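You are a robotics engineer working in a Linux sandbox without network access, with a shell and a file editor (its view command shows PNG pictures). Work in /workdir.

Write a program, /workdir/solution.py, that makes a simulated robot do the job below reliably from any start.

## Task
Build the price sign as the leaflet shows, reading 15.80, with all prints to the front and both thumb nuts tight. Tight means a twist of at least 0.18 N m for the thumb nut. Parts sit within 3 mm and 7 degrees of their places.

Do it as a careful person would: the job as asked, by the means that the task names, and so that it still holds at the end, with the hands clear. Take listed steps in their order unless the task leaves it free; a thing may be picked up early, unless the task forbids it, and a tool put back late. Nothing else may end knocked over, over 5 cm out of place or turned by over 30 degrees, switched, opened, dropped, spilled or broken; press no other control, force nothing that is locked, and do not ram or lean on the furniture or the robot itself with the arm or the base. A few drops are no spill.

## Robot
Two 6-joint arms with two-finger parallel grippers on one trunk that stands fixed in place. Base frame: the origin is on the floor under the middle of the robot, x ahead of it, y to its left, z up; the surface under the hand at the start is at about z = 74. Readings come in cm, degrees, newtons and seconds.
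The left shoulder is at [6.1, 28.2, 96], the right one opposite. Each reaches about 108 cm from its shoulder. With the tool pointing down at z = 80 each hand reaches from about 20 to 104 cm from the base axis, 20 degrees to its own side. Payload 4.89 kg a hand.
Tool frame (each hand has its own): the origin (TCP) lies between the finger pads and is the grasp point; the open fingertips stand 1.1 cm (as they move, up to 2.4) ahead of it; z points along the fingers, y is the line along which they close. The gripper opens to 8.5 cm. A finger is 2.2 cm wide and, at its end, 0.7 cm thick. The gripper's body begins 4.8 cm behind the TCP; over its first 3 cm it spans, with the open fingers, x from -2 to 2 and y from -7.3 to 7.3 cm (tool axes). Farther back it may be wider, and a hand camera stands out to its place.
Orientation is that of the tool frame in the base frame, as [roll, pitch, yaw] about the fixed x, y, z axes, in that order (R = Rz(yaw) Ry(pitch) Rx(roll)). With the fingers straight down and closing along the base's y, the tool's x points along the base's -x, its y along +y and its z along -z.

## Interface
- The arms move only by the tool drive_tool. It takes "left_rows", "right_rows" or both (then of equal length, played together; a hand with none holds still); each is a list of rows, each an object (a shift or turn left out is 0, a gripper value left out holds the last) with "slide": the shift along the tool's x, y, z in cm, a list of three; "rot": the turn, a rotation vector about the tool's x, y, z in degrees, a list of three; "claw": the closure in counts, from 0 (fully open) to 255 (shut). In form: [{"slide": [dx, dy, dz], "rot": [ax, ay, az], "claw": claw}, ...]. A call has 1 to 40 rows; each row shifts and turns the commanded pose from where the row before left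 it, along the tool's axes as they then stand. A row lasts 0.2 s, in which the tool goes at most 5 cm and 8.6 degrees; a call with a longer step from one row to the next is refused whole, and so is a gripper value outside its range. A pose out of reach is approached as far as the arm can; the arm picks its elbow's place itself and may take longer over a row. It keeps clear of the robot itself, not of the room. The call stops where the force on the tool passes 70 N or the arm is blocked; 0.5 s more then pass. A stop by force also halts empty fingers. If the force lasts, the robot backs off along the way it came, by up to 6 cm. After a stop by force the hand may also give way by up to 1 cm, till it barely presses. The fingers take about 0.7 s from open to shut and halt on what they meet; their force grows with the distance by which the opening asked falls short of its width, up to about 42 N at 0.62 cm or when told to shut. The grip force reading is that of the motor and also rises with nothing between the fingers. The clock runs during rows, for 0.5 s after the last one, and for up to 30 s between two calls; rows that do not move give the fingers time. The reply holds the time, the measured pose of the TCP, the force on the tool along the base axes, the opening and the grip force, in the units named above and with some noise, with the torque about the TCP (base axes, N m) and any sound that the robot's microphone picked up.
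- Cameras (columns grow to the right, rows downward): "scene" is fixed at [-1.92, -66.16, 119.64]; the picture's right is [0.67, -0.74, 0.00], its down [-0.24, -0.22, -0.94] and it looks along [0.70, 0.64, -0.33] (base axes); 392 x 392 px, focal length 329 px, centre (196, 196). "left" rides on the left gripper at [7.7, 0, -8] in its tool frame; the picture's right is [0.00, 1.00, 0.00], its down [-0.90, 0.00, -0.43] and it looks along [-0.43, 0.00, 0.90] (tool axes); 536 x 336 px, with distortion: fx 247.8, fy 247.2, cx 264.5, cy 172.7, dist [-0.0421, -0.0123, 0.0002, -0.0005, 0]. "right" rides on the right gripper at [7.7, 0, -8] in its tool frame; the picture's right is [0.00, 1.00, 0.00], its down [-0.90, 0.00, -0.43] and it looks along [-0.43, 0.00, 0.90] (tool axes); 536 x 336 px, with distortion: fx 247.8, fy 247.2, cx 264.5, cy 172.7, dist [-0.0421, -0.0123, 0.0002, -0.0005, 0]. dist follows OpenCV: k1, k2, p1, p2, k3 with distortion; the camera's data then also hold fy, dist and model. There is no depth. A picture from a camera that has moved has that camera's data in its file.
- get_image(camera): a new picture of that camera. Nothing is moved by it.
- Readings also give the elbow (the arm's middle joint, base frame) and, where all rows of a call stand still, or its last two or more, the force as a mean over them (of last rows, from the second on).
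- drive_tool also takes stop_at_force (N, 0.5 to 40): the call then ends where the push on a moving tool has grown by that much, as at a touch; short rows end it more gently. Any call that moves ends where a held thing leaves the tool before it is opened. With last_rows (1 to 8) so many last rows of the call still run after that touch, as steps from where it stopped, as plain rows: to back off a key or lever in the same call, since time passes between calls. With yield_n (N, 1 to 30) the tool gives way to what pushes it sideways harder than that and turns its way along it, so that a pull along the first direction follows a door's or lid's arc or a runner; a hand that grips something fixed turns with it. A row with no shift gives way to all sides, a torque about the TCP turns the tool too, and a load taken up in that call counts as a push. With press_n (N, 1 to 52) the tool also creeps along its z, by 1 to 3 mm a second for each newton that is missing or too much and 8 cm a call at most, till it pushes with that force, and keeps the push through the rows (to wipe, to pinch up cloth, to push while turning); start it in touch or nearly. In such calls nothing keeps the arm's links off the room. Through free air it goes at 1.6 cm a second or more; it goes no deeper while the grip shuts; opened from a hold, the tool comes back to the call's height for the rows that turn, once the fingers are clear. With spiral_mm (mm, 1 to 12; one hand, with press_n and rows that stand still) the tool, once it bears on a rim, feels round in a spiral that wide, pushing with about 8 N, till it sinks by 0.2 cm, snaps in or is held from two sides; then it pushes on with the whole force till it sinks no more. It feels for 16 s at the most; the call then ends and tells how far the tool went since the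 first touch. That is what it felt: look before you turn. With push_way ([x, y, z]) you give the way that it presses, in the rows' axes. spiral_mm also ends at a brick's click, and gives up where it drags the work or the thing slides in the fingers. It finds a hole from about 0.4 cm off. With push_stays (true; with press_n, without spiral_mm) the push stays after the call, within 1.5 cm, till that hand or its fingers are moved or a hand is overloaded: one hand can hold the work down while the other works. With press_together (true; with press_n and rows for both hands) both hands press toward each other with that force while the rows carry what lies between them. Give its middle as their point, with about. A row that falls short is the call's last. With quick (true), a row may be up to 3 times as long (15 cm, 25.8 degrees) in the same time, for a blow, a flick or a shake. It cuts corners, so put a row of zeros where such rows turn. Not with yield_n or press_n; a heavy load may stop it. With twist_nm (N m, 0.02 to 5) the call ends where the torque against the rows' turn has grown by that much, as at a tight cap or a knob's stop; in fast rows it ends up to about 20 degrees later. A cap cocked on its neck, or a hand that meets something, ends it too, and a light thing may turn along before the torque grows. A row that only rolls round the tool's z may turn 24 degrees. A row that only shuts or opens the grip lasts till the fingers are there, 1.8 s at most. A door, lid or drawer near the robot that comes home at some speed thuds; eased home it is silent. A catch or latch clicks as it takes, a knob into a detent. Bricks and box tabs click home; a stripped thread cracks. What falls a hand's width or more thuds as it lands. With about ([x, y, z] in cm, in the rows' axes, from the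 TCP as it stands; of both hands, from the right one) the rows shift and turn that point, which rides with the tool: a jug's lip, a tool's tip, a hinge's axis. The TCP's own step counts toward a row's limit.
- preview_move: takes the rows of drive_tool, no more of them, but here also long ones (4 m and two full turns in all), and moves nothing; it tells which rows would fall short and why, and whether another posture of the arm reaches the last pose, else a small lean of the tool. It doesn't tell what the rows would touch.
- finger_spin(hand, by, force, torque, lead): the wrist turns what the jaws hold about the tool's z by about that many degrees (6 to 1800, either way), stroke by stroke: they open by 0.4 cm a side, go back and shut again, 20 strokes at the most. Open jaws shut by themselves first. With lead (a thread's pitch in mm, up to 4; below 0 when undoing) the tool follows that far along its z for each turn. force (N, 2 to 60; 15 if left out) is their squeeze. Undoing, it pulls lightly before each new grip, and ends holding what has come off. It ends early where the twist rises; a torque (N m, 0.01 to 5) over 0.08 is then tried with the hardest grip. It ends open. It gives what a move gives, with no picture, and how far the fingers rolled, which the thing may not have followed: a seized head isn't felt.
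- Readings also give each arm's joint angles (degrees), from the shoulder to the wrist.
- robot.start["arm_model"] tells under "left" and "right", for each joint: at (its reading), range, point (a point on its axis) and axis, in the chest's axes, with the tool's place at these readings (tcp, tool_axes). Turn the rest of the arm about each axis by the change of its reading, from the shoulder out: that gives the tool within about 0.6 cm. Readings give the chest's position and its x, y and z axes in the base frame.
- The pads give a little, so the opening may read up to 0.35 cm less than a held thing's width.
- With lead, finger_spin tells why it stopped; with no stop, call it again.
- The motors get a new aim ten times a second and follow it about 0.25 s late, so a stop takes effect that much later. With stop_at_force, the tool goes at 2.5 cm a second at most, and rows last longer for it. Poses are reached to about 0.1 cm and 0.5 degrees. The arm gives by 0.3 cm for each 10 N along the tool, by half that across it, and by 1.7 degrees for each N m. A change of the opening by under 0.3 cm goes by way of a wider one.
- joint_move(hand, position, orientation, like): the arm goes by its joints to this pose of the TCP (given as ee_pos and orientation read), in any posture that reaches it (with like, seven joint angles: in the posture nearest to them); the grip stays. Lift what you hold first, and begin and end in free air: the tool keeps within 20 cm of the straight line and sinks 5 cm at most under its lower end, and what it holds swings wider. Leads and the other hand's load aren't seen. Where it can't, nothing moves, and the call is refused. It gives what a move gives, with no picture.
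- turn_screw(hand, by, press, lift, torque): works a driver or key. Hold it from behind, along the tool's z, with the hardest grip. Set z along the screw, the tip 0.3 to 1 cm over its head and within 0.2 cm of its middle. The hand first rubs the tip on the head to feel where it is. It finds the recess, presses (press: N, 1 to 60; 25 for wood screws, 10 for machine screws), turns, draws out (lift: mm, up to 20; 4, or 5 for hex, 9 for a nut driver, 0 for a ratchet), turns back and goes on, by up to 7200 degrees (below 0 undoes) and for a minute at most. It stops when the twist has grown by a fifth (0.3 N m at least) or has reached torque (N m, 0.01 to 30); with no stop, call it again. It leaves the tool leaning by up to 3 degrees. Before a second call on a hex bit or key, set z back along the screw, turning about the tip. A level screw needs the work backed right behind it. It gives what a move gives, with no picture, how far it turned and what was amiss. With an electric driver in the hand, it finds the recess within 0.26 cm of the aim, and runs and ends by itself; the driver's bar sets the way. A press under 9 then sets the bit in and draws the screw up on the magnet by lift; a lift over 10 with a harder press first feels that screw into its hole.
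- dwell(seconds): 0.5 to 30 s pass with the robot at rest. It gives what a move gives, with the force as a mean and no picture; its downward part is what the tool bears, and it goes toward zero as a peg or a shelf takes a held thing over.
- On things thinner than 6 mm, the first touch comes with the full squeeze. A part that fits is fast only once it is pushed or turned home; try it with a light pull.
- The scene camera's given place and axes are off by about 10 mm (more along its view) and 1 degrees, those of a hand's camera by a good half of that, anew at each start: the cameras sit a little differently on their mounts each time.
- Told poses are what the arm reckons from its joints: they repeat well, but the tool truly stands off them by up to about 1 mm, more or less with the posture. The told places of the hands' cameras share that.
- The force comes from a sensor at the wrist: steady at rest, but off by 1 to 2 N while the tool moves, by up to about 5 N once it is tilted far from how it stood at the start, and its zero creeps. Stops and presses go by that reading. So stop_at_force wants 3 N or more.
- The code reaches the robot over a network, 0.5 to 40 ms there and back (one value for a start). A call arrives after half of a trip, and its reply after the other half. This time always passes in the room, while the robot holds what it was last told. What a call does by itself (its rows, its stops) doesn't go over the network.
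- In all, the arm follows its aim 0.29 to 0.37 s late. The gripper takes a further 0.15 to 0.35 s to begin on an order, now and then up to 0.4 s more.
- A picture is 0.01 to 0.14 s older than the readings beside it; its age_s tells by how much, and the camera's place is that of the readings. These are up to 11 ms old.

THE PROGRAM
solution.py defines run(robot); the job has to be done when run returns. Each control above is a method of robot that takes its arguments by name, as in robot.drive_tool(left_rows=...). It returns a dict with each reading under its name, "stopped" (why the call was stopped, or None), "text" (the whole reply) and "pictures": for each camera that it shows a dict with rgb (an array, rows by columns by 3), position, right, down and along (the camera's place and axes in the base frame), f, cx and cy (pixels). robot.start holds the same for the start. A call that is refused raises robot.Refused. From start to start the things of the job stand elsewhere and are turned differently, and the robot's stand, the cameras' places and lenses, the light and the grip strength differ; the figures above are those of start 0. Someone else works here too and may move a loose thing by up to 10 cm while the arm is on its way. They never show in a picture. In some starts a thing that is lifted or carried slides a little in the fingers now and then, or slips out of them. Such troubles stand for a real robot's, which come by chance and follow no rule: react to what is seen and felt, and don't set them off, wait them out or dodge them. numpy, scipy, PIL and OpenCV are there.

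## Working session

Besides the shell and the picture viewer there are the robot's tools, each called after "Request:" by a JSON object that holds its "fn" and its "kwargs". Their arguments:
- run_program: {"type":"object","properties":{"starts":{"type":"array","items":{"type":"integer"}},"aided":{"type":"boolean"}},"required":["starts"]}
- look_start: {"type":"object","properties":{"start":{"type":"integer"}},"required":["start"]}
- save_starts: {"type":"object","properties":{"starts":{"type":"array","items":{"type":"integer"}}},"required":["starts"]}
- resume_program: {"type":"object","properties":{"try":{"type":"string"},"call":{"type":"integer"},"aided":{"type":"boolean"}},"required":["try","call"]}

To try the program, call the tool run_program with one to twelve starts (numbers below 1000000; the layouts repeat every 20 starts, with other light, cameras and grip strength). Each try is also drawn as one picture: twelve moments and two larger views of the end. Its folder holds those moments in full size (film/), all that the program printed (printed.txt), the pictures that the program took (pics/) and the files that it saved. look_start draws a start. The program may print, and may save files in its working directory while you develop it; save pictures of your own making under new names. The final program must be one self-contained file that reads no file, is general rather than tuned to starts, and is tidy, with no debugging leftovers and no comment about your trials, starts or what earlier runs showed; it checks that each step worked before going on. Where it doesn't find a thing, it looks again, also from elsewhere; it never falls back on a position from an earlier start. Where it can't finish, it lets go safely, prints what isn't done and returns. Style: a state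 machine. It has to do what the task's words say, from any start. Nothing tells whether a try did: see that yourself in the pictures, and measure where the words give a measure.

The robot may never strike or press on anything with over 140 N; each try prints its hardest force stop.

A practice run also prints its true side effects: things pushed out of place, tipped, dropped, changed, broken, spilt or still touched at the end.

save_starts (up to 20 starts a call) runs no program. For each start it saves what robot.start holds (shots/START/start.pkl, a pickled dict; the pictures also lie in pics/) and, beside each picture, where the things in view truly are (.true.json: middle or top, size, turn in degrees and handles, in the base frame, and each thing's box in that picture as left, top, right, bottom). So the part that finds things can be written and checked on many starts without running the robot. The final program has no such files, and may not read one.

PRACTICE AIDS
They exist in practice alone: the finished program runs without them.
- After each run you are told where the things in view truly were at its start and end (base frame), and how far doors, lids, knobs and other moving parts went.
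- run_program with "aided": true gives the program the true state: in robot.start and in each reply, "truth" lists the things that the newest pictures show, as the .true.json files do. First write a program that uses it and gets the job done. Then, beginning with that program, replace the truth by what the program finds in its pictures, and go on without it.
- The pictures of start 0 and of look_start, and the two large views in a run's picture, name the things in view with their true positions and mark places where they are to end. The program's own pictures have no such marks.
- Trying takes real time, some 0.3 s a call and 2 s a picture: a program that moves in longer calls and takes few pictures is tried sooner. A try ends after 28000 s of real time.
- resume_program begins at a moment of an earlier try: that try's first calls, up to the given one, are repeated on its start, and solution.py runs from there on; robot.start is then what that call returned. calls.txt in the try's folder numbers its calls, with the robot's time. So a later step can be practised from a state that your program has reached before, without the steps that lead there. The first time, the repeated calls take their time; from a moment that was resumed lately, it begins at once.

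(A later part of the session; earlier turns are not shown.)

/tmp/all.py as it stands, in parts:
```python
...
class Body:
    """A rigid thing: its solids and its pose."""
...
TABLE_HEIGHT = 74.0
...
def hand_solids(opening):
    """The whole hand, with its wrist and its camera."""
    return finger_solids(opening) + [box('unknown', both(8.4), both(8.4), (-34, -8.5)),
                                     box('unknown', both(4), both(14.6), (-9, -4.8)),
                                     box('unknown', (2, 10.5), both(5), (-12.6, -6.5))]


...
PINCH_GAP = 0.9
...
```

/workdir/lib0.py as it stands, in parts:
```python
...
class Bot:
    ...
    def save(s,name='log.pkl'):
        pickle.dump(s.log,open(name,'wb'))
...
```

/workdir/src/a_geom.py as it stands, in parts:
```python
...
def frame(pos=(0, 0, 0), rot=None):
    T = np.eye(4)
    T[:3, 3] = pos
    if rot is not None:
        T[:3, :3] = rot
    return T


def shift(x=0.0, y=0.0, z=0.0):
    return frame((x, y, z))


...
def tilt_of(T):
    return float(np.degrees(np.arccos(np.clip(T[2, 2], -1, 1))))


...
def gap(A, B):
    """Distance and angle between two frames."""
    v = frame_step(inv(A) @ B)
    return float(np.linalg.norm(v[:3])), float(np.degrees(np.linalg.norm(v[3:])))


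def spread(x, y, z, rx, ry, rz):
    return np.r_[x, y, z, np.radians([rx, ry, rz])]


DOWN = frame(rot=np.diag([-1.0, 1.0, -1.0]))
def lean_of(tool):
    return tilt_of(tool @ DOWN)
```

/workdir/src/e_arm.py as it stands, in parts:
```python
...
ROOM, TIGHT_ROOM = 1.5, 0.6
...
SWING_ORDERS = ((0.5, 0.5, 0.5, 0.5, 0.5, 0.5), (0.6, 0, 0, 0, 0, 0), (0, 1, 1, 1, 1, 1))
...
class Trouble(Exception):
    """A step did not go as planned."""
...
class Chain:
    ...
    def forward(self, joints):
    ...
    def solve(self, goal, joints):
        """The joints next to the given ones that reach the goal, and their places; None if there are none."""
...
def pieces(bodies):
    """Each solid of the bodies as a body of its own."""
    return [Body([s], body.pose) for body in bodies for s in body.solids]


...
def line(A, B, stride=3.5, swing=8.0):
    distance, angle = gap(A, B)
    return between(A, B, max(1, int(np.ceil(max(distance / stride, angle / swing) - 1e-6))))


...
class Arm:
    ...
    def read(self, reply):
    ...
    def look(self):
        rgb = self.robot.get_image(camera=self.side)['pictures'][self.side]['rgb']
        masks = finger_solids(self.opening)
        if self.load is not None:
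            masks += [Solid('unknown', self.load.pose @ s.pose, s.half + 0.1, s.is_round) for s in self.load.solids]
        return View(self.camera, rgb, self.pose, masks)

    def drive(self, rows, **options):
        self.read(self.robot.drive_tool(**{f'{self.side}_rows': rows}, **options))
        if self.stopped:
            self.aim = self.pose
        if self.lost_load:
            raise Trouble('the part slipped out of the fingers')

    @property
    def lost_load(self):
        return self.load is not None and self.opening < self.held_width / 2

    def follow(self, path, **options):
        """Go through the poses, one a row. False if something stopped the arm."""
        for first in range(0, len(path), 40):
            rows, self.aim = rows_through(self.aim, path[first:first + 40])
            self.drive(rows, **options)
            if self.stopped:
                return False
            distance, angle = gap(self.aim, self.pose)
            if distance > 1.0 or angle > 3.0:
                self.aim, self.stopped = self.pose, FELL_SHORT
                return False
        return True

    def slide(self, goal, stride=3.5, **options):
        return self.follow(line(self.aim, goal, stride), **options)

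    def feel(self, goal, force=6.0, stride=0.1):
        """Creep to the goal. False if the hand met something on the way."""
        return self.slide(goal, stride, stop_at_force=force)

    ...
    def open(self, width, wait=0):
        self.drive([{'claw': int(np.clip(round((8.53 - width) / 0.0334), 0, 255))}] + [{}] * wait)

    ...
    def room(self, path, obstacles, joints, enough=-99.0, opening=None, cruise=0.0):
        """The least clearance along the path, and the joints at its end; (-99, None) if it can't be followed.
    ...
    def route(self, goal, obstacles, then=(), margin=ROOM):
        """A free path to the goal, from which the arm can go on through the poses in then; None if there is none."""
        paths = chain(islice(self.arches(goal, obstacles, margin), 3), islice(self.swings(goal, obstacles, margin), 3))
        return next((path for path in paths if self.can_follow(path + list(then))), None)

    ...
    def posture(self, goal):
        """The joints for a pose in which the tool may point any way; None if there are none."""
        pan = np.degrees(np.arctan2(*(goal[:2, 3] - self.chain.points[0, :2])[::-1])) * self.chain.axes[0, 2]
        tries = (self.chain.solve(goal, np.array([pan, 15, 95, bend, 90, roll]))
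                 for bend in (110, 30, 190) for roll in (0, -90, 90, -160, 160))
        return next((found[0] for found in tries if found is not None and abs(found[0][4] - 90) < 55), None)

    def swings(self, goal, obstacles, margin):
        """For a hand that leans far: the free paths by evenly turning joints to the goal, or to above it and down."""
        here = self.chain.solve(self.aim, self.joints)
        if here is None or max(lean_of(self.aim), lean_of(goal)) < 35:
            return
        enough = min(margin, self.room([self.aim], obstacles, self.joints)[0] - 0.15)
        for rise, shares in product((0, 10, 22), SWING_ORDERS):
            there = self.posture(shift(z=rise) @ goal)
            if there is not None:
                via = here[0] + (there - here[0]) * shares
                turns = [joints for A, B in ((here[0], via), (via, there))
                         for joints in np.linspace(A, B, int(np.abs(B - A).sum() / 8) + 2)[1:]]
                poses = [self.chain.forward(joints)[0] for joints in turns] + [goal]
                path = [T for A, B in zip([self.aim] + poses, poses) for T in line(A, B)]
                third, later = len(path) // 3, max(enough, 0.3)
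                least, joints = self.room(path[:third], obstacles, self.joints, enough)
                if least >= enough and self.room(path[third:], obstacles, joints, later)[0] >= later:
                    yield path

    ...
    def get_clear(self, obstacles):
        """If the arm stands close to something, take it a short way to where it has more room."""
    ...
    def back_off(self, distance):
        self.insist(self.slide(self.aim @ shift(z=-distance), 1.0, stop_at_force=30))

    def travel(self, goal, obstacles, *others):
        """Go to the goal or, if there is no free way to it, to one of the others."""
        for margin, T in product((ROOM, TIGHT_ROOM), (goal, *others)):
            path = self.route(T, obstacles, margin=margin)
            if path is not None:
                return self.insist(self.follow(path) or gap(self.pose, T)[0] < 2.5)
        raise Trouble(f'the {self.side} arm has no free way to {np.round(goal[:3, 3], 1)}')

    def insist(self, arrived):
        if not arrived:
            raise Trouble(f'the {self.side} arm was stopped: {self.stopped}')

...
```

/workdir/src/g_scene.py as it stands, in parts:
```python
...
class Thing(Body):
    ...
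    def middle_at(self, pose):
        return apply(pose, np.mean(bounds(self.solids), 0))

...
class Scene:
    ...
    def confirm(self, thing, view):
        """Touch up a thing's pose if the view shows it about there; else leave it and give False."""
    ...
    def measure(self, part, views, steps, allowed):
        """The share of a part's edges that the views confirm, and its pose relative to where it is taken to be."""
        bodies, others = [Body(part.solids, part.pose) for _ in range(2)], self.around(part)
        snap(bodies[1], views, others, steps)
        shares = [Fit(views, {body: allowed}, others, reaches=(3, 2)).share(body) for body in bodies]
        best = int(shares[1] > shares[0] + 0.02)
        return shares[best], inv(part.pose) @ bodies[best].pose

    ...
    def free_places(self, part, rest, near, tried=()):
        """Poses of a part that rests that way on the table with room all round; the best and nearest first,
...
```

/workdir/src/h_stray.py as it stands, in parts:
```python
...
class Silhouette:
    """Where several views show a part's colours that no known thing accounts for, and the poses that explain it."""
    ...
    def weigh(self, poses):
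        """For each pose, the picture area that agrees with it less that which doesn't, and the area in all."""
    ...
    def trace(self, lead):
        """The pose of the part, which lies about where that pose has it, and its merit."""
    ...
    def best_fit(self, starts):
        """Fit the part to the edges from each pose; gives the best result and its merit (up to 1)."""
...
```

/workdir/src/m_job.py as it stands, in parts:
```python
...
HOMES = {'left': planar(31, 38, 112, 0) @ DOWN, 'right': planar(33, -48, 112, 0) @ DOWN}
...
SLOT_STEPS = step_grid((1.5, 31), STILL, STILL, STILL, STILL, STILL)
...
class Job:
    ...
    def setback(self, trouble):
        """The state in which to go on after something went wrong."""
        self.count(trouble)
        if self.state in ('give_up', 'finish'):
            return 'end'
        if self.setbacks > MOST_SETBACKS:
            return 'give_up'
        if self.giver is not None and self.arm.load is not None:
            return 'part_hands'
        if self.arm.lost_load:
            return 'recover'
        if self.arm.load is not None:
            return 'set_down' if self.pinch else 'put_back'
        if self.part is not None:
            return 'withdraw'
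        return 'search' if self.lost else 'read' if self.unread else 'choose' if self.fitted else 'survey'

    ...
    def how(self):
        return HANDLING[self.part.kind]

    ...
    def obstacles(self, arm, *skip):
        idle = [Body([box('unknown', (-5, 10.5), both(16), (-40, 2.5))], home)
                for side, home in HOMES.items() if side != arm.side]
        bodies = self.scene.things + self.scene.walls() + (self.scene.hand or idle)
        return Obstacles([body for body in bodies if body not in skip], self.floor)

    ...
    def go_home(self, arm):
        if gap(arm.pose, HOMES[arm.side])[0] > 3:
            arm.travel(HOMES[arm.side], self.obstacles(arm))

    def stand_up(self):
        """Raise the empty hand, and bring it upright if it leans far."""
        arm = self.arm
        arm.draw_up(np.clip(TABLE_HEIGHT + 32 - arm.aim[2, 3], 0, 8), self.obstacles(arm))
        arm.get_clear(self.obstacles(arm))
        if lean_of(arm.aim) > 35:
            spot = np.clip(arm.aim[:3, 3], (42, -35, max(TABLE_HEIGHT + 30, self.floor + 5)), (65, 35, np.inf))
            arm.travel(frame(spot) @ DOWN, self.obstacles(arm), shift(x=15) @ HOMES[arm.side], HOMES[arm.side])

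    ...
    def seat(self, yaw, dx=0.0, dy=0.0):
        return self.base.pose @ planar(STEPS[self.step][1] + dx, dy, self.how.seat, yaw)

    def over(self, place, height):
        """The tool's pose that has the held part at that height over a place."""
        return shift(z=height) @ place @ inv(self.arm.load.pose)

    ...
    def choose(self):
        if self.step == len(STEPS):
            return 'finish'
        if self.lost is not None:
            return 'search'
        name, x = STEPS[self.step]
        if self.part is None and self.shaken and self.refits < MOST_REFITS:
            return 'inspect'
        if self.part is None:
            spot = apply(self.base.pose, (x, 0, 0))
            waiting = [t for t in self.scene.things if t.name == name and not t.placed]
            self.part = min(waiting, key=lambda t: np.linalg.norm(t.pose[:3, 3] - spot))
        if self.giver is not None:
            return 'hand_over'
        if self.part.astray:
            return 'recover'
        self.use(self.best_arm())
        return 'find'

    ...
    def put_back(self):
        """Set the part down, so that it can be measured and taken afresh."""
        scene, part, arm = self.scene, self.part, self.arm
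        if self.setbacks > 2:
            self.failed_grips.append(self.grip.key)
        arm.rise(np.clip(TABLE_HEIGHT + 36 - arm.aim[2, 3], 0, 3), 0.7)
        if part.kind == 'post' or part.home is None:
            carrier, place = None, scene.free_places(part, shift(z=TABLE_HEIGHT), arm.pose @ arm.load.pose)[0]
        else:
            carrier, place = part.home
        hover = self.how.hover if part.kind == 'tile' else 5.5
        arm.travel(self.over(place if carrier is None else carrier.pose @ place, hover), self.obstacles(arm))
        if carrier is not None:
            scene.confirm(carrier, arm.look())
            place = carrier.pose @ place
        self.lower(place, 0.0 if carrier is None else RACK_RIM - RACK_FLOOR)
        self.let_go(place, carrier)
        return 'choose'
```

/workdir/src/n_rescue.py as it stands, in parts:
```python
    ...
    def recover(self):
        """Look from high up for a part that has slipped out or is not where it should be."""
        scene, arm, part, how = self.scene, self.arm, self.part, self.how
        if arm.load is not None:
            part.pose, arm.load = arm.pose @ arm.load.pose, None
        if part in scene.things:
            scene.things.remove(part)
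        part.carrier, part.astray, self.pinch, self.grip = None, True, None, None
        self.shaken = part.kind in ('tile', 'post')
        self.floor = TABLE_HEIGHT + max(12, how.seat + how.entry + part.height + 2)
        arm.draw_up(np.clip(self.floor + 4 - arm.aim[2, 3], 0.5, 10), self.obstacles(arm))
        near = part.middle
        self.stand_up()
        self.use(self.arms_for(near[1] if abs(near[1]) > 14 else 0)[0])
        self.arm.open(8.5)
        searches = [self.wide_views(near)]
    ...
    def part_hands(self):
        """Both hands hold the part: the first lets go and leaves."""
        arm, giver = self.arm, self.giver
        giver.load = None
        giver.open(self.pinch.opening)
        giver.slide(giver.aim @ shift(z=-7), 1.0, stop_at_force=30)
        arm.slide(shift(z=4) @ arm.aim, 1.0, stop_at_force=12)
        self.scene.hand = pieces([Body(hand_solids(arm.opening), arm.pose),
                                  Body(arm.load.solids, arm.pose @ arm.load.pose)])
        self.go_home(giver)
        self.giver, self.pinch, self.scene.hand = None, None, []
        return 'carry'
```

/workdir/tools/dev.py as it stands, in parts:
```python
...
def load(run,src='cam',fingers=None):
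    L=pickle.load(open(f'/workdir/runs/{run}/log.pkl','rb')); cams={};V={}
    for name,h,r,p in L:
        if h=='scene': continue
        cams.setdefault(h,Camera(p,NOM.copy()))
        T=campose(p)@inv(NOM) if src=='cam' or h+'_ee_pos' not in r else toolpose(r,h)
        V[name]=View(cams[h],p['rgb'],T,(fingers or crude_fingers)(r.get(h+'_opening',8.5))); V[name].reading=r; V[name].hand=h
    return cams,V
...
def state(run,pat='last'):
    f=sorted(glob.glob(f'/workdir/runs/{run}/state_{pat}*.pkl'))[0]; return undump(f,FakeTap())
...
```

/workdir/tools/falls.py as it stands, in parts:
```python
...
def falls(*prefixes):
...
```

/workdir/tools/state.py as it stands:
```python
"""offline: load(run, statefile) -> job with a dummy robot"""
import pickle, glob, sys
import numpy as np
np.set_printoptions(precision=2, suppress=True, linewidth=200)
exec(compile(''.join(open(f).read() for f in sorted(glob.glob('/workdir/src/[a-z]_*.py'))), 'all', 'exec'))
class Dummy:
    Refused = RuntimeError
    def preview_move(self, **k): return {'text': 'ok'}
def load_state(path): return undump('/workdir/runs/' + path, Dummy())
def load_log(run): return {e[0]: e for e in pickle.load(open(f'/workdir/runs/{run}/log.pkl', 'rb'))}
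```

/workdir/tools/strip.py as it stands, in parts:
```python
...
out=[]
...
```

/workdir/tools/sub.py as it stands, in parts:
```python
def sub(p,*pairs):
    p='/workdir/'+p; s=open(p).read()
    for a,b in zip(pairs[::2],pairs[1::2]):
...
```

```bash
cd /workdir && cat > /tmp/t1.py <<'E'
exec(open('/workdir/tools/falls.py').read())
keep=[]
for name, job, wide, close, truth in falls('064_start281'):
    if job.part.kind != 'board': continue
    n=int(name.split(':')[1])
    if n>960: break
    part=job.part
    carrier, place = part.home
    home = carrier.pose @ place
    print(name, len(wide), len(close), truth['centre'], truth.get('turn'), truth.get('tilt'), 'lead', part.middle_at(job.leads[0]), 'home', part.middle_at(home))
    if n in (830, 958):
        s = Silhouette(part, close, job.scene)
        print(s.best_fit([home]), s.weigh(home[None]))
        part.pose = home
        print(job.scene.measure(part, close, SLOT_STEPS, spread(0.5, 0.1, 0.3, 3, 3, 0.3)))
        keep += [v.rgb for v in close]
Image.fromarray(np.vstack([np.hstack(keep[:3]), np.hstack(keep[3:6])]).astype(np.uint8)).save('/tmp/a.png')
E
python3 /tmp/t1.py
```

```text
064_start281:810 2 3 [69.9, -34.7, 78.4] None 3 lead [ 70.59 -71.71  76.38] home [ 69.7  -34.52  78.36]
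064_start281:820 0 3 [69.9, -34.7, 78.4] None 3 lead [ 60.03 -51.42  86.77] home [ 69.7  -34.52  78.36]
064_start281:830 0 3 [69.9, -34.7, 78.4] None 3 lead [ 69.72 -34.54  94.71] home [ 69.7  -34.52  78.36]
(array([[ -0.16,   0.99,   0.05,  69.83],
       [ -0.99,  -0.16,  -0.  , -34.63],
       [  0.  ,  -0.05,   1.  ,  74.78],
       [  0.  ,   0.  ,   0.  ,   1.  ]]), np.float64(0.5785566627398308)) (array([-850.26]), array([2670.42]))
(0.8443935922604093, array([[ 1.  ,  0.  ,  0.  ,  0.04],
       [-0.  ,  1.  ,  0.05,  0.08],
       [-0.  , -0.05,  1.  ,  0.25],
       [ 0.  ,  0.  ,  0.  ,  1.  ]]))
064_start281:879 10 3 [69.9, -34.7, 78.4] None 3 lead [ 70.69 -64.76  76.1 ] home [ 69.7  -34.52  78.36]
064_start281:889 0 3 [69.9, -34.7, 78.4] None 3 lead [ 70.29 -67.62  77.64] home [ 69.7  -34.52  78.36]
064_start281:899 0 3 [69.9, -34.7, 78.4] None 3 lead [ 69.72 -34.54  94.71] home [ 69.7  -34.52  78.36]
064_start281:948 10 3 [69.9, -34.7, 78.4] None 3 lead [ 74.09 -43.3   78.04] home [ 69.7  -34.52  78.36]
064_start281:958 0 3 [69.9, -34.7, 78.4] None 3 lead [ 68.85 -44.06  80.27] home [ 69.7  -34.52  78.36]
(array([[ -0.16,   0.99,  -0.04,  70.35],
       [ -0.99,  -0.16,   0.01, -34.82],
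       [  0.  ,   0.04,   1.  ,  74.79],
       [  0.  ,   0.  ,   0.  ,   1.  ]]), np.float64(0.6592739216869065)) (array([-26.49]), array([6911.11]))
(0.8790896159988786, array([[ 1.  ,  0.  ,  0.  , -0.46],
       [-0.  ,  1.  ,  0.05,  0.01],
       [-0.  , -0.05,  1.  ,  0.07],
       [ 0.  ,  0.  ,  0.  ,  1.  ]]))
```

View /tmp/a.png

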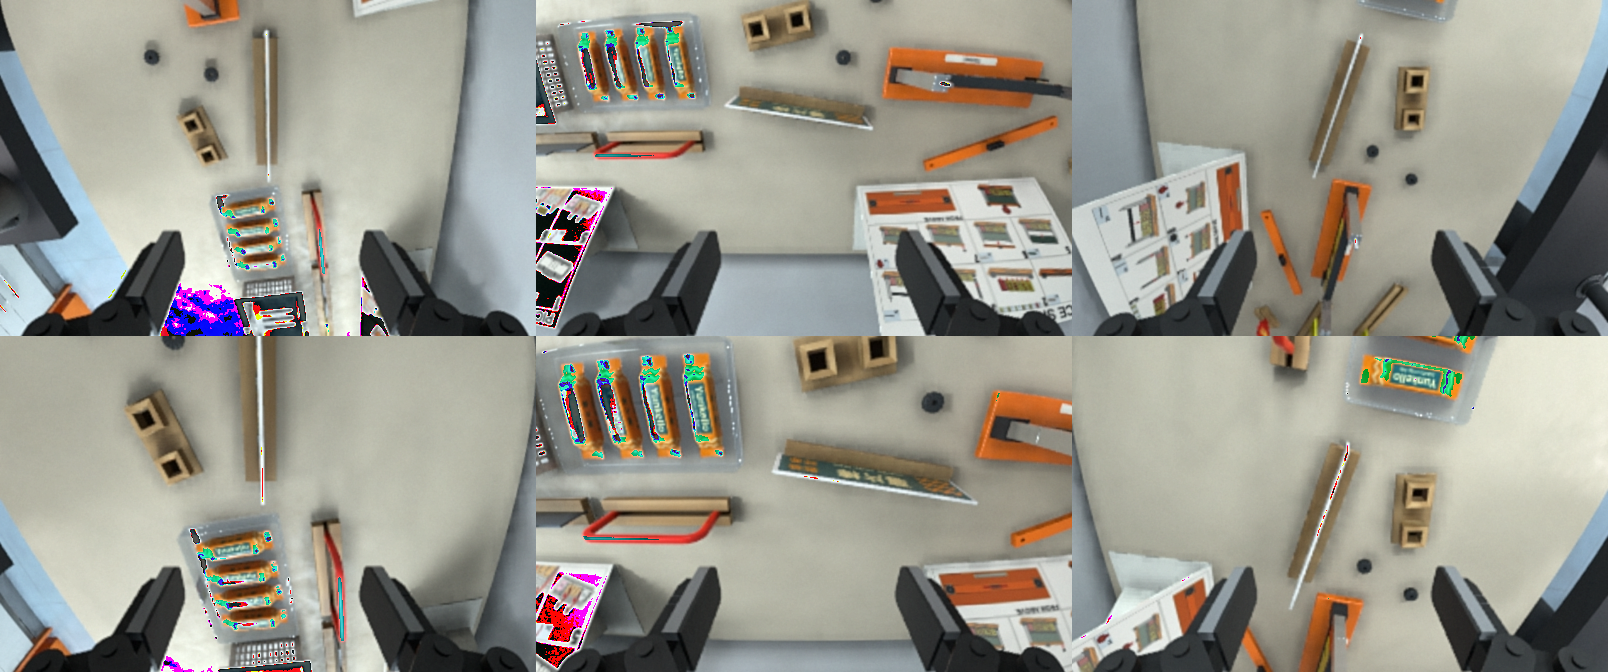

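```bash
cd /workdir && cat > /tmp/t2.py <<'E'
exec(open('/workdir/tools/state.py').read())
NOTES = open('/dev/null', 'w')
job = load_state('064_start286/state_part_hands_916.pkl')
giver, arm = job.giver, job.arm
print(giver.side, giver.joints, giver.pose, lean_of(giver.pose), arm.pose, arm.joints)
ob = job.obstacles(giver)
print('floor', job.floor, 'here', giver.room([giver.aim], ob, giver.joints))
goal = HOMES['left']
here = giver.chain.solve(giver.aim, giver.joints)
print(here, giver.chain.range)
for rise, shares in product((0, 10, 22), SWING_ORDERS):
    there = giver.posture(shift(z=rise) @ goal)
    via = here[0] + (there - here[0]) * shares
    turns = [joints for A, B in ((here[0], via), (via, there)) for joints in np.linspace(A, B, int(np.abs(B - A).sum() / 8) + 2)[1:]]
    poses = [giver.chain.forward(joints)[0] for joints in turns] + [goal]
    path = [T for A, B in zip([giver.aim] + poses, poses) for T in line(A, B)]
    joints = giver.joints; out=[]
    for T in path:
        r, j = giver.room([T], ob, joints)
        out.append(r)
        if j is None: break
        joints = j
    print(rise, shares, there, np.array(out).round(1))
E
python3 /tmp/t2.py
```

```text
left [ 35.6  49.5 112.6 271.5  90.4 164.1] [[ -0.42  -0.48   0.77  50.24]
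 [ -0.04  -0.84  -0.54  -5.99]
 [  0.91  -0.26   0.33 103.78]
 [  0.     0.     0.     1.  ]] 109.38294540308607 [[ -0.5   -0.87   0.    55.99]
 [ -0.87   0.5   -0.    -9.89]
 [  0.    -0.    -1.   113.08]
 [  0.     0.     0.     1.  ]] [ 19.7  11.8  78.6  90.5  90.1 -40.5]
floor 74.0 here (np.float64(4.298578948998056), array([ 35.6,  49.5, 112.6, 271.5,  90.4, 164.1]))
None [[-167.  167.]
 [ -92.  109.]
 [  14.  161.]
 [ -63.  270.]
 [-167.  167.]
 [-172.  172.]]Traceback (most recent call last):
  File "/tmp/t2.py", line 13, in <module>
    via = here[0] + (there - here[0]) * shares
          ~~~~^^^
TypeError: 'NoneType' object is not subscriptable
```

```bash
cd /workdir && cp -r src v/src_064 && cat > /tmp/e1.py <<'E'
exec(open('/workdir/tools/sub.py').read())
sub('src/e_arm.py', """        here = self.chain.solve(self.aim, self.joints)
        if here is None or max(lean_of(self.aim), lean_of(goal)) < 35:
            return
        enough = min(margin, self.room([self.aim], obstacles, self.joints)[0] - 0.15)
        for rise, shares in product((0, 10, 22), SWING_ORDERS):
            there = self.posture(shift(z=rise) @ goal)
            if there is not None:
                via = here[0] + (there - here[0]) * shares
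                turns = [joints for A, B in ((here[0], via), (via, there))
""", """        if max(lean_of(self.aim), lean_of(goal)) < 35:
            return
        here = np.clip(self.joints, self.chain.range[:, 0] + 0.5, self.chain.range[:, 1] - 0.5)
        enough = min(margin, self.room([self.aim], obstacles, self.joints)[0] - 0.15)
        for rise, shares in product((0, 10, 22), SWING_ORDERS):
            there = self.posture(shift(z=rise) @ goal)
            if there is not None:
                via = here + (there - here) * shares
                turns = [joints for A, B in ((here, via), (via, there))
""")
sub('src/n_rescue.py', """            part.pose, arm.load = arm.pose @ arm.load.pose, None
        if part in scene.things:""", """            part.pose, arm.load = arm.pose @ arm.load.pose, None
            if part.home is not None and np.linalg.norm((part.home_pose - part.pose)[:2, 3]) < 2.5:
                part.pose = part.home_pose
        if part in scene.things:""")
sub('src/g_scene.py', """    @property
    def root(self):
        return self.carrier or self
""", """    @property
    def root(self):
        return self.carrier or self

    @property
    def home_pose(self):
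        \"\"\"Where it was first taken from.\"\"\"
        carrier, place = self.home
        return place if carrier is None else carrier.pose @ place
""")
sub('src/n_rescue.py', """        giver.load = None
        giver.open(self.pinch.opening)
        giver.slide(giver.aim @ shift(z=-7), 1.0, stop_at_force=30)
        arm.slide(shift(z=4) @ arm.aim, 1.0, stop_at_force=12)
        self.scene.hand = pieces([Body(hand_solids(arm.opening), arm.pose),
                                  Body(arm.load.solids, arm.pose @ arm.load.pose)])
        self.go_home(giver)
""", """        if giver.load is not None:
            giver.load = None
            giver.open(self.pinch.opening)
            giver.slide(giver.aim @ shift(z=-7), 1.0, stop_at_force=30)
            arm.slide(shift(z=4) @ arm.aim, 1.0, stop_at_force=12)
        self.scene.hand = pieces([Body(hand_solids(arm.opening), arm.pose),
                                  Body(arm.load.solids, arm.pose @ arm.load.pose)])
        giver.get_clear(self.obstacles(giver))
        self.go_home(giver)
""")
sub('src/n_rescue.py', """        return 'finish'

    def finish(self):""", """        return 'finish'

    def release(self):
        \"\"\"With no way to a good place, feel what the hands hold down onto whatever is under it, and let go.\"\"\"
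        for arm in self.both_arms:
            if arm.load is not None:
                arm.load = None
                arm.feel(shift(z=TABLE_HEIGHT - arm.aim[2, 3]) @ arm.aim, 4.0)
                arm.open(arm.opening + PINCH_GAP)
                arm.back_off(6.0)
        return 'end'

    def finish(self):""")
sub('src/m_job.py', """        if self.state in ('give_up', 'finish'):
            return 'end'
""", """        if self.state in ('give_up', 'release', 'finish'):
            return 'release' if self.state == 'give_up' else 'end'
""")
sub('src/m_job.py', """        if part.kind == 'post' or part.home is None:
            carrier, place = None, scene.free_places(part, shift(z=TABLE_HEIGHT), arm.pose @ arm.load.pose)[0]
        else:
            carrier, place = part.home
        hover = self.how.hover if part.kind == 'tile' else 5.5
        arm.travel(self.over(place if carrier is None else carrier.pose @ place, hover), self.obstacles(arm))
        if carrier is not None:
            scene.confirm(carrier, arm.look())
            place = carrier.pose @ place
""", """        places = [] if part.kind == 'post' or part.home is None else [(part.home[0], part.home_pose)]
        places += [(None, T) for T in scene.free_places(part, shift(z=TABLE_HEIGHT), arm.pose @ arm.load.pose)[:8]]
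        hover = self.how.hover if part.kind == 'tile' else 5.5
        carrier, place = places[arm.travel([self.over(T, hover) for _, T in places], self.obstacles(arm))]
        if carrier is not None:
            scene.confirm(carrier, arm.look())
            place = part.home_pose
""")
sub('src/e_arm.py', """    def travel(self, goal, obstacles, *others):
        \"\"\"Go to the goal or, if there is no free way to it, to one of the others.\"\"\"
        for margin, T in product((ROOM, TIGHT_ROOM), (goal, *others)):
            path = self.route(T, obstacles, margin=margin)
            if path is not None:
                return self.insist(self.follow(path) or gap(self.pose, T)[0] < 2.5)
        raise Trouble(f'the {self.side} arm has no free way to {np.round(goal[:3, 3], 1)}')
""", """    def travel(self, goals, obstacles):
        \"\"\"Go to the first of the goals to which there is a free way; gives its number.\"\"\"
        for (number, goal), margin in product(enumerate(goals), (ROOM, TIGHT_ROOM)):
            path = self.route(goal, obstacles, margin=margin)
            if path is not None:
                self.insist(self.follow(path) or gap(self.pose, goal)[0] < 2.5)
                return number
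        raise Trouble(f'the {self.side} arm has no free way to {np.round(goals[0][:3, 3], 1)}')
""")
sub('src/m_job.py', "arm.travel(HOMES[arm.side], self.obstacles(arm))", "arm.travel([HOMES[arm.side]], self.obstacles(arm))")
sub('src/m_job.py', "arm.travel(frame(spot) @ DOWN, self.obstacles(arm), shift(x=15) @ HOMES[arm.side], HOMES[arm.side])", "arm.travel([frame(spot) @ DOWN, shift(x=15) @ HOMES[arm.side], HOMES[arm.side]], self.obstacles(arm))")
E
python3 /tmp/e1.py; grep -n "travel(" src/*.py; cat src/p_end.py; cat src/z_dev.py | head -80; cat drops.py
```

```text
src/e_arm.py:400:    def travel(self, goal, obstacles, *others):
src/m_job.py:145:            arm.travel(HOMES[arm.side], self.obstacles(arm))
src/m_job.py:154:            arm.travel(frame(spot) @ DOWN, self.obstacles(arm), shift(x=15) @ HOMES[arm.side], HOMES[arm.side])
src/m_job.py:650:        arm.travel(self.over(place if carrier is None else carrier.pose @ place, hover), self.obstacles(arm))

    # ------------------------------------------------------------ states: ending

    def give_up(self):
        """Set down what a hand still holds, and let go."""
        if self.giver is not None:
            self.end_offer() if self.arm.load is None else self.part_hands()
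        if self.arm.lost_load:
            self.arm.load = None
        if self.arm.load is not None:
            self.set_down() if self.pinch else self.put_back()
        elif self.part is not None:
            self.withdraw()
        return 'finish'

    def finish(self):
        self.use(self.other(self.arm))
        self.go_home(self.arm)
        return 'end'

    def report(self):
        undone = [name for step, (name, _) in enumerate(STEPS) if step not in self.fitted]
        if undone:
            say('Not done; still to be fitted:', ', '.join(undone))
        if self.unconfirmed:
            say('Fitted, but not seen to sit right:', ', '.join(self.unconfirmed))
        if not undone and not self.unconfirmed:
            say('The sign is built, and both nuts are tight.')


# ======================= development harness (never part of the final program)
import pickle, time, traceback, os


class Tap:
    def __init__(self, robot, calls=0):
        self._r, self.calls, self.log, self.start = robot, calls, [], robot.start
        self.Refused, self.truth, self.clock, self.label = robot.Refused, {}, 0.0, ''
        self.note(robot.start)

    def note(self, reply):
        for t in reply.get('truth') or []:
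            if isinstance(t, dict):
                self.truth.setdefault(t['name'], [])
        seen = {}
        tr = reply.get('truth')
        if isinstance(tr, dict):
            tr = tr.get('things', [])
        for t in tr or []:
            seen.setdefault(t['name'], []).append(t)
        self.seen = seen or getattr(self, 'seen', {})
        self.clock = reply.get('clock', self.clock)

    def __getattr__(self, name):
        def call(**k):
            self.calls += 1
            t = time.time()
            r = getattr(self._r, name)(**k)
            self.note(r)
            extra = [x for x in r['text'].split('\n') if not x.startswith(('hardest', 'stops so', 'left', 'right', 'chest', 'clock', 'stopped', 'taken', 'fingers', 'strokes'))]
            if name == 'preview_move':
                if 'short' in r['text']: note('PREVIEW', r['text'][:160])
            elif extra and name != 'get_image': note('HEARD', self.calls, extra); print('HEARD', self.calls, self.label, extra)
            self.log.append((self.calls, name, self.label, k, {a: b for a, b in r.items() if a != 'pictures'}, time.time() - t))
            return r
        return call


def dump(job, tap, name):
    class P(pickle.Pickler):
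        def persistent_id(self, o):
            if o is tap: return 'robot'
            if isinstance(o, type) and globals().get(o.__name__) is o and o.__module__ == Tap.__module__: return o.__name__
            if isinstance(o, np.ndarray) and o.ndim == 3 and o.shape[0] == 336: return 'image'
    with open(name, 'wb') as f: P(f).dump(job)


def undump(name, tap):
    class U(pickle.Unpickler):
        def persistent_load(self, p):
            return tap if p == 'robot' else np.zeros((336, 536, 3), np.float32) if p == 'image' else globals()[p]
    with open(name, 'rb') as f: job = U(f).load()
    if 'fitted' not in job.__dict__:
        n = job.__dict__.pop('step'); job.refits = 0; job.fitted, job.shaken, job.refound = {}, bool(job.part and job.part.astray), None
        for k, (name, x) in enumerate(STEPS[:n]):
            job.fitted[k] = min([t for t in job.scene.things if t.name == name and t.placed], key=lambda t: np.linalg.norm(t.pose[:3, 3] - apply(job.base.pose, (x, 0, 0))))
    job.__dict__.setdefault('barred', [])
    return job


NOTES = None


def note(*words):
    print('   ', *[np.round(w, 2) if isinstance(w, (float, np.ndarray)) else (w[0], round(w[1], 2)) if isinstance(w, tuple) and len(w) == 2 else w for w in words], flush=True, file=NOTES)


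def brief(T):
    return np.round(np.r_[T[:3, 3], Rotation.from_matrix(T[:3, :3]).as_euler('xyz', degrees=True)], 2)


TRUE_NAMES = {'number one tile': '1', 'number five tile': '5', 'decimal point tile': '.', 'number eight tile': '8',
              'number zero tile': '0', 'unit tile': 'unit', 'number six tile': '6', 'number three tile': '3',
              'grooved post': 'post', 'middle bar': 'bar', 'name board': 'board', 'top rail': 'rail',
              'thumb nut': 'nut', 'offer star': 'star', 'sign base': 'base', 'near tile holder': 'tile rack', 'far tile holder': 'tile rack',
              'post holder': 'post rack', 'star holder': 'star rack', 'name board holder': 'board rack'}
TRUE_HEIGHT = {'post': 18.4, 'bar': 1.4, 'board': 7.2, 'rail': 2.6, 'nut': 1.6, 'star': 8.8, 'base': 4.4, 'tile': 7.0, 'post rack': 3.0}



_Job = Job
DROP_KINDS = ('tile', 'post', 'bar', 'board', 'rail', 'nut', 'star')
SKIP = ()
CHANCE = 0.3


class Job(_Job):
    """emulated slips"""
    def carry(self):
        if not hasattr(self, 'rng'):
            self.rng, self.dropped = np.random.default_rng(int(abs(self.robot.start['right_ee_pos'][0] * 100))), set()
        first = self.step not in self.dropped
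        self.dropped.add(self.step)
        if not first or self.part.kind not in DROP_KINDS or self.rng.random() > CHANCE:
            return _Job.carry(self)
        arm = self.arm
        path = arm.route(self.over(self.seat(self.grip.seat_yaw), self.how.hover), self.obstacles(arm))
        if path is None:
            raise Trouble('no way')
        rows = []
        k = int(self.rng.integers(1, max(2, len(path) - 2)))
        for T in path[:k + 3][:39]:
            step = frame_step(inv(arm.aim) @ T)
            rows.append({'slide': step[:3].tolist(), 'rot': np.degrees(step[3:]).tolist()})
            arm.aim = T
        rows[min(k, len(rows) - 1)]['claw'] = int((8.53 - self.how.width - 1.5) / 0.0334)
        arm.read(self.robot.drive_tool(**{f'{arm.side}_rows': rows})); arm.aim = arm.pose
        print('DROP', self.robot.calls, self.part.name); note('DROP', self.part.name)
        return 'recover'Traceback (most recent call last):
  File "/tmp/e1.py", line 56, in <module>
    sub('src/n_rescue.py', """        return 'finish'
    ~~~^^^^^^^^^^^^^^^^^^^^^^^^^^^^^^^^^^^^^^^^^^^^^^
    
    
    ...<11 lines>...
    
    
        def finish(self):""")
        ^^^^^^^^^^^^^^^^^^^^^
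  File "<string>", line 4, in sub
AssertionError: ('/workdir/src/n_rescue.py', "        return 'finish'\n\n    def finish(self):")
```

```bash
cd /workdir && cat > /tmp/e2.py <<'E'
exec(open('/workdir/tools/sub.py').read())
sub('src/p_end.py', """        return 'finish'

    def finish(self):""", """        return 'finish'

    def release(self):
        \"\"\"With no way to a good place, feel what the hands hold down onto whatever is under it, and let go.\"\"\"
        for arm in self.both_arms:
            if arm.load is not None:
                arm.load = None
                arm.feel(shift(z=TABLE_HEIGHT - arm.aim[2, 3]) @ arm.aim, 4.0)
                arm.open(arm.opening + PINCH_GAP)
                arm.back_off(6.0)
        return 'end'

    def finish(self):""")
sub('src/m_job.py', """        if self.state in ('give_up', 'finish'):
            return 'end'
""", """        if self.state in ('give_up', 'release', 'finish'):
            return 'release' if self.state == 'give_up' else 'end'
""")
sub('src/m_job.py', """        if part.kind == 'post' or part.home is None:
            carrier, place = None, scene.free_places(part, shift(z=TABLE_HEIGHT), arm.pose @ arm.load.pose)[0]
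        else:
            carrier, place = part.home
        hover = self.how.hover if part.kind == 'tile' else 5.5
        arm.travel(self.over(place if carrier is None else carrier.pose @ place, hover), self.obstacles(arm))
        if carrier is not None:
            scene.confirm(carrier, arm.look())
            place = carrier.pose @ place
""", """        places = [] if part.kind == 'post' or part.home is None else [(part.home[0], part.home_pose)]
        places += [(None, T) for T in scene.free_places(part, shift(z=TABLE_HEIGHT), arm.pose @ arm.load.pose)[:8]]
        hover, obstacles = self.how.hover if part.kind == 'tile' else 5.5, self.obstacles(arm)
        for (carrier, place), margin in product(places, (ROOM, TIGHT_ROOM)):
            path = arm.route(self.over(place, hover), obstacles, margin=margin)
            if path is not None:
                break
        else:
            raise Trouble(f'the {arm.side} arm has no free way to a place for the {part.name}')
        arm.insist(arm.follow(path))
        if carrier is not None:
            scene.confirm(carrier, arm.look())
            place = part.home_pose
""")
E
python3 /tmp/e2.py; diff -r v/src_064 src; sed -n 80,160p src/z_dev.py; cat build.sh
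```

```text
diff -r v/src_064/e_arm.py src/e_arm.py
358,359c358
<         here = self.chain.solve(self.aim, self.joints)
<         if here is None or max(lean_of(self.aim), lean_of(goal)) < 35:
---
>         if max(lean_of(self.aim), lean_of(goal)) < 35:
360a360
>         here = np.clip(self.joints, self.chain.range[:, 0] + 0.5, self.chain.range[:, 1] - 0.5)
365,366c365,366
<                 via = here[0] + (there - here[0]) * shares
<                 turns = [joints for A, B in ((here[0], via), (via, there))
---
>                 via = here + (there - here) * shares
>                 turns = [joints for A, B in ((here, via), (via, there))
diff -r v/src_064/g_scene.py src/g_scene.py
61a62,67
>     @property
>     def home_pose(self):
>         """Where it was first taken from."""
>         carrier, place = self.home
>         return place if carrier is None else carrier.pose @ place
> 
diff -r v/src_064/m_job.py src/m_job.py
86,87c86,87
<         if self.state in ('give_up', 'finish'):
<             return 'end'
---
>         if self.state in ('give_up', 'release', 'finish'):
>             return 'release' if self.state == 'give_up' else 'end'
645,646c645,651
<         if part.kind == 'post' or part.home is None:
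<             carrier, place = None, scene.free_places(part, shift(z=TABLE_HEIGHT), arm.pose @ arm.load.pose)[0]
---
>         places = [] if part.kind == 'post' or part.home is None else [(part.home[0], part.home_pose)]
>         places += [(None, T) for T in scene.free_places(part, shift(z=TABLE_HEIGHT), arm.pose @ arm.load.pose)[:8]]
>         hover, obstacles = self.how.hover if part.kind == 'tile' else 5.5, self.obstacles(arm)
>         for (carrier, place), margin in product(places, (ROOM, TIGHT_ROOM)):
>             path = arm.route(self.over(place, hover), obstacles, margin=margin)
>             if path is not None:
>                 break
648,650c653,654
<             carrier, place = part.home
<         hover = self.how.hover if part.kind == 'tile' else 5.5
<         arm.travel(self.over(place if carrier is None else carrier.pose @ place, hover), self.obstacles(arm))
---
>             raise Trouble(f'the {arm.side} arm has no free way to a place for the {part.name}')
>         arm.insist(arm.follow(path))
653c657
<             place = carrier.pose @ place
---
>             place = part.home_pose
diff -r v/src_064/n_rescue.py src/n_rescue.py
8a9,10
>             if part.home is not None and np.linalg.norm((part.home_pose - part.pose)[:2, 3]) < 2.5:
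>                 part.pose = part.home_pose
287,290c289,293
<         giver.load = None
<         giver.open(self.pinch.opening)
<         giver.slide(giver.aim @ shift(z=-7), 1.0, stop_at_force=30)
<         arm.slide(shift(z=4) @ arm.aim, 1.0, stop_at_force=12)
---
>         if giver.load is not None:
>             giver.load = None
>             giver.open(self.pinch.opening)
>             giver.slide(giver.aim @ shift(z=-7), 1.0, stop_at_force=30)
>             arm.slide(shift(z=4) @ arm.aim, 1.0, stop_at_force=12)
292a296
>         giver.get_clear(self.obstacles(giver))
diff -r v/src_064/p_end.py src/p_end.py
15a16,25
>     def release(self):
>         """With no way to a good place, feel what the hands hold down onto whatever is under it, and let go."""
>         for arm in self.both_arms:
>             if arm.load is not None:
>                 arm.load = None
>                 arm.feel(shift(z=TABLE_HEIGHT - arm.aim[2, 3]) @ arm.aim, 4.0)
>                 arm.open(arm.opening + PINCH_GAP)
>                 arm.back_off(6.0)
>         return 'end'
> 


def true_pose(t):
    return planar(t['centre'][0], t['centre'][1], t['foot_top_z'][0], t['yaw'])


def where(job, thing):
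    return job.arm.pose @ job.arm.load.pose if thing not in job.scene.things and job.arm.load is not None else thing.pose


def truth_of(job, thing):
    T = where(job, thing)
    c = apply(T, (0, 0, TRUE_HEIGHT.get(thing.kind, 2.0) / 2))
    found = [t for n, ts in job.robot.seen.items() if TRUE_NAMES.get(n) == thing.name for t in ts]
    if not found: return None
    t = min(found, key=lambda t: np.linalg.norm(np.array(t['centre']) - c))
    twins = [o for o in job.scene.things if o.name == thing.name and o is not thing]
    if any(np.linalg.norm(o.pose[:2, 3] - t['centre'][:2]) < 1.5 for o in twins): return None
    return t, (np.array(t['centre']) - c) @ T[:3, :3], 0 if thing.kind == 'nut' else wrap(t['yaw'] - yaw_of(T), 180 if thing.kind in ('bar', 'rail') or 'rack' in thing.kind else 360)


def error(job, thing):
    r = truth_of(job, thing)
    return 'err ?' if r is None else f'err {r[1][0]:.2f} {r[1][1]:.2f} {r[1][2]:.2f} yaw {r[2]:.1f} tilt {r[0]["tilt"]}'


def look(job, where):
    if job.robot.seen and LOOK:
        job.arm.look(); check(job, where)


LOOK = True


def check(job, where):
    """compare all with the truth"""
    held = job.part if job.arm.load is not None else None
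    for thing in job.scene.things + ([held] if held else []):
        r = truth_of(job, thing)
        if r is None or thing.astray: continue
        t, d, dy = r
        odd = np.linalg.norm(d) > (0.24 if thing is held else 0.35 if thing.placed else 0.7) or abs(dy) > 4 or t['tilt'] > (1 if thing is held else 4)
        key = np.round(d * 3).tolist() if thing is held else t['centre']
        if odd and getattr(thing, 'told', None) != key:
            thing.told = key
            line = f'EVENT {job.robot.calls} {job.robot.label} {where}: {thing.name} {"held" if thing is held else ""} {error(job, thing)} {t["foot_top_z"]} open {job.arm.opening}'
            note(line); print(line)


def traced(job, oriented):
    t = truth_of(job, job.part)
    line = f'TRACED {job.robot.calls} {job.part.name} at {np.round(job.part.middle, 1)} tilt {tilt_of(job.part.pose):.0f} {oriented}'
    if t: line += f' err {np.round(np.array(t[0]["centre"]) - job.part.middle, 2)} tilt {t[0]["tilt"]}'
    note(line); print(line)


def run(robot):
    np.set_printoptions(precision=2, suppress=True, linewidth=200)
    global NOTES
    NOTES = open('notes.txt', 'w')
    t0 = time.time()
    if RESUME:
        tap = Tap(robot, int(RESUME.split('_')[-1][:-4]))
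        job = undump('/workdir/runs/' + RESUME, tap)
    else:
        tap = Tap(robot)
        job = Job(tap)
    try:
        while job.state != 'end':
            tap.label = f'{job.state} {getattr(job.part, "name", "")}'
            dump(job, tap, f'state_{job.state}_{tap.calls}.pkl') if job.state in DUMP else None
            print(f'[{tap.calls}] {tap.clock:.0f}s {tap.label}', flush=True, file=NOTES)
            if STOP and STOP(job): break
            job.advance()
    except Exception:
        traceback.print_exc(file=NOTES); NOTES.flush(); print('CRASH', tap.label, traceback.format_exc().strip().split('\n')[-1])
    job.report()
    pickle.dump(tap.log, open('log.pkl', 'wb'))
    dump(job, tap, f'state_last_{tap.calls}.pkl')
    print('step', job.step, 'calls', tap.calls, 'pictures', sum(l[1] == 'get_image' for l in tap.log), 'real', round(time.time() - t0), 'own', round(time.time() - t0 - sum(l[-1] for l in tap.log)), 'clock', tap.clock)
#!/bin/bash
# build.sh [resume-state] [stop-expression] [extra file]
cd /workdir
{ cat src/[a-w]_*.py; cat src/z_dev.py; [ -n "$3" ] && cat $3
echo "RESUME = '$1'"; echo "STOP = lambda job: ${2:-False}"; echo "DUMP = ('choose', 'carry', 'insert', 'recover', 'verify', 'tighten', 'put_back', 'search', 'inventory', 'grasp', 'rescue', 'examine', 'set_down', 'hand_over', 'drag', 'offer', 'part_hands')"; } > solution.py
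python tools/lint2.py solution.py | grep UNDEF; python -c "import ast;ast.parse(open('solution.py').read())"
```

```bash
cd /workdir && ls runs/064_start281/state_recover_80* && ./build.sh 064_start286/state_part_hands_913.pkl False drops.py
```

```text
runs/064_start281/state_recover_801.pkl
```

Request:
{"fn": "resume_program", "kwargs": {"try": "064_start286", "call": 913, "aided": true}}

```text
start 286: the program ran to its end; ended at 1766 s after 25 calls; force stops 0; side effects: none; picture: runs/065_start286/film.png
truly, at the start (base frame, cm): sign base middle [63.0, 4.1, 76.2], turned -82.0 degrees; number one tile middle [44.9, 34.4, 78.3], turned -115.0 degrees; number five tile middle [59.7, 29.5, 78.3], turned -106.0 degrees; decimal point tile middle [42.1, 28.5, 78.3], turned -115.0 degrees; number eight tile middle [65.2, 48.5, 78.3], turned -106.0 degrees; number zero tile middle [47.7, 40.4, 78.3], turned -115.0 degrees; unit tile middle [63.4, 42.2, 78.3], turned -106.0 degrees; grooved post middle [39.2, -19.5, 84.0], turned -84.0 degrees; grooved post middle [39.9, -26.5, 84.0], turned 96.0 degrees; middle bar middle [43.8, 3.9, 74.7], turned 138.0 degrees; name board middle [73.2, -31.0, 78.4], turned -105.0 degrees; top rail middle [76.1, 12.4, 75.3], turned -83.0 degrees; offer star middle [76.7, 36.5, 79.2], turned -57.0 degrees; thumb nut middle [55.8, -22.5, 74.8], turned 48.0 degrees; thumb nut middle [56.5, -16.7, 74.8], turned -71.0 degrees; number three tile middle [61.6, 35.8, 78.3], turned -106.0 degrees
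truly, at the end (base frame, cm): sign base middle [63.0, 4.1, 76.2], turned -82.0 degrees; number one tile middle [61.6, 13.8, 79.1], turned -81.0 degrees; number five tile middle [62.2, 9.8, 79.1], turned -82.0 degrees; decimal point tile middle [62.6, 6.6, 79.1], turned -82.0 degrees; number eight tile middle [63.1, 3.5, 79.1], turned -82.0 degrees; number zero tile middle [63.6, -0.6, 79.1], turned -82.0 degrees; unit tile middle [64.3, -5.0, 79.1], turned -81.0 degrees; grooved post middle [61.1, 17.2, 84.8], turned -84.0 degrees; grooved post middle [64.9, -9.0, 84.8], turned 96.0 degrees; middle bar middle [63.0, 4.1, 83.5], turned 99.0 degrees; name board middle [63.0, 4.2, 87.8], turned -82.0 degrees; top rail middle [63.1, 4.2, 92.9], turned -82.0 degrees; offer star middle [63.0, 4.1, 97.2], turned 99.0 degrees; thumb nut middle [64.9, -9.0, 93.6], turned 117.0 degrees; thumb nut middle [61.1, 17.2, 93.6], turned -150.0 degrees; number six tile middle [50.5, 46.4, 78.3], turned -115.0 degrees
EVENT 922 carry star carried: star held err 0.08 -0.02 -0.03 yaw -179.7 tilt 0 [97.8, 106.6] open 0.4
EVENT 936 verify star verify: star  err 0.03 -0.02 0.00 yaw -179.3 tilt 0 [92.8, 101.6] open 1.77
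The sign is built, and both nuts are tight.
step 14 calls 938 pictures 4 real 56 own 1 clock 1766.0
```

```bash
cd /workdir && ./build.sh 064_start281/state_recover_801.pkl "job.step > 9" drops.py && cat > /tmp/t3.py <<'E'
exec(open('/workdir/tools/falls.py').read())
for name, job, wide, close, truth in falls('064_start281'):
    if job.part.kind != 'board': continue
    n=int(name.split(':')[1])
    if n>960: break
    if n in (830, 899, 958):
        part=job.part
        part.pose = part.home_pose
        pose, merit = Silhouette(part, close, job.scene).trace(part.pose)
        print(name, part.middle_at(pose), tilt_of(pose), merit, truth['centre'])
E
python3 /tmp/t3.py
```

```text
064_start281:830 [ 69.98 -34.64  78.36] 2.6879513724896853 0.5702053599730336 [69.9, -34.7, 78.4]
064_start281:899 [ 69.95 -34.72  78.4 ] 176.97184760324703 0.5923670167959816 [69.9, -34.7, 78.4]
064_start281:958 [ 69.87 -35.18  78.36] 177.88482904779167 0.6380080930443551 [69.9, -34.7, 78.4]
```

Request:
{"fn": "resume_program", "kwargs": {"try": "064_start281", "call": 801, "aided": true}}

```text
start 281: the program ran to its end; ended at 1369 s after 107 calls; force stops 0; side effects: none; picture: runs/066_start281/film.png
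truly, at the start (base frame, cm): sign base middle [64.1, -3.5, 76.2], turned -92.0 degrees; number one tile middle [45.8, 21.0, 78.3], turned -106.0 degrees; number five tile middle [64.2, 25.4, 78.3], turned -106.0 degrees; decimal point tile middle [44.0, 14.6, 78.3], turned -106.0 degrees; number eight tile middle [69.5, 44.5, 78.3], turned -106.0 degrees; number zero tile middle [47.6, 27.3, 78.3], turned -106.0 degrees; unit tile middle [67.8, 38.1, 78.3], turned -106.0 degrees; grooved post middle [54.9, -35.1, 84.0], turned -79.0 degrees; grooved post middle [56.3, -42.0, 84.0], turned 101.0 degrees; middle bar middle [49.5, -3.8, 74.7], turned 104.0 degrees; name board middle [69.7, -34.5, 78.4], turned -99.0 degrees; top rail middle [77.2, 6.2, 75.3], turned 111.0 degrees; offer star middle [80.4, 32.4, 79.2], turned -60.0 degrees; thumb nut middle [50.8, -21.9, 74.8], turned -37.0 degrees; thumb nut middle [60.8, -26.9, 74.8], turned -116.0 degrees; number six tile middle [49.4, 33.7, 78.3], turned -106.0 degrees
truly, at the end (base frame, cm): sign base middle [64.1, -3.5, 76.2], turned -92.0 degrees; number one tile middle [64.5, 6.4, 79.1], turned -92.0 degrees; number five tile middle [64.4, 2.2, 79.1], turned -93.0 degrees; decimal point tile middle [64.2, -1.0, 79.1], turned -92.0 degrees; number eight tile middle [64.1, -4.1, 79.1], turned -92.0 degrees; number zero tile middle [63.9, -8.3, 79.1], turned -92.0 degrees; unit tile middle [63.8, -12.7, 79.1], turned -92.0 degrees; grooved post middle [64.7, 9.8, 84.8], turned -92.0 degrees; grooved post middle [63.6, -16.8, 84.8], turned 88.0 degrees; middle bar middle [64.2, -3.6, 83.5], turned 88.0 degrees; name board middle [64.2, -3.6, 87.8], turned -92.0 degrees; top rail middle [77.2, 6.2, 75.3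], turned 111.0 degrees; offer star middle [80.4, 32.4, 79.2], turned -60.0 degrees; thumb nut middle [50.8, -21.9, 74.8], turned -37.0 degrees; thumb nut middle [60.8, -26.9, 74.8], turned -116.0 degrees; number six tile middle [49.4, 33.7, 78.3], turned -106.0 degrees
TRACED 840 board at [ 69.9 -34.6  78.4] tilt 4 True err [ 0.04 -0.07  0.04] tilt 3
Not done; still to be fitted: rail, nut, nut, star
step 10 calls 908 pictures 17 real 157 own 10 clock 1369.5
```

```bash
cd /workdir && cat > forced.py <<'E'


_Job = Job


class Job(_Job):
    """forces put_back to a free place, then give_up with no way"""
    def carry(self):
        self.n = getattr(self, 'n', 0) + 1
        if self.n == 1:
            self.part.home = None
            raise Trouble('forced')
        if self.n == 2:
            raise Trouble('forced')
        if self.n == 4:
            self.setbacks = 12
            self.arm.follow(self.arm.route(self.over(self.seat(0, 0, -14), 12), self.obstacles(self.arm)))
            self.put_back = self.no_way
            raise Trouble('forced')
        return _Job.carry(self)

    def no_way(self):
        del self.put_back
        raise Trouble('forced no way')
E
./build.sh '' False forced.py
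```

```text
(no output)
```

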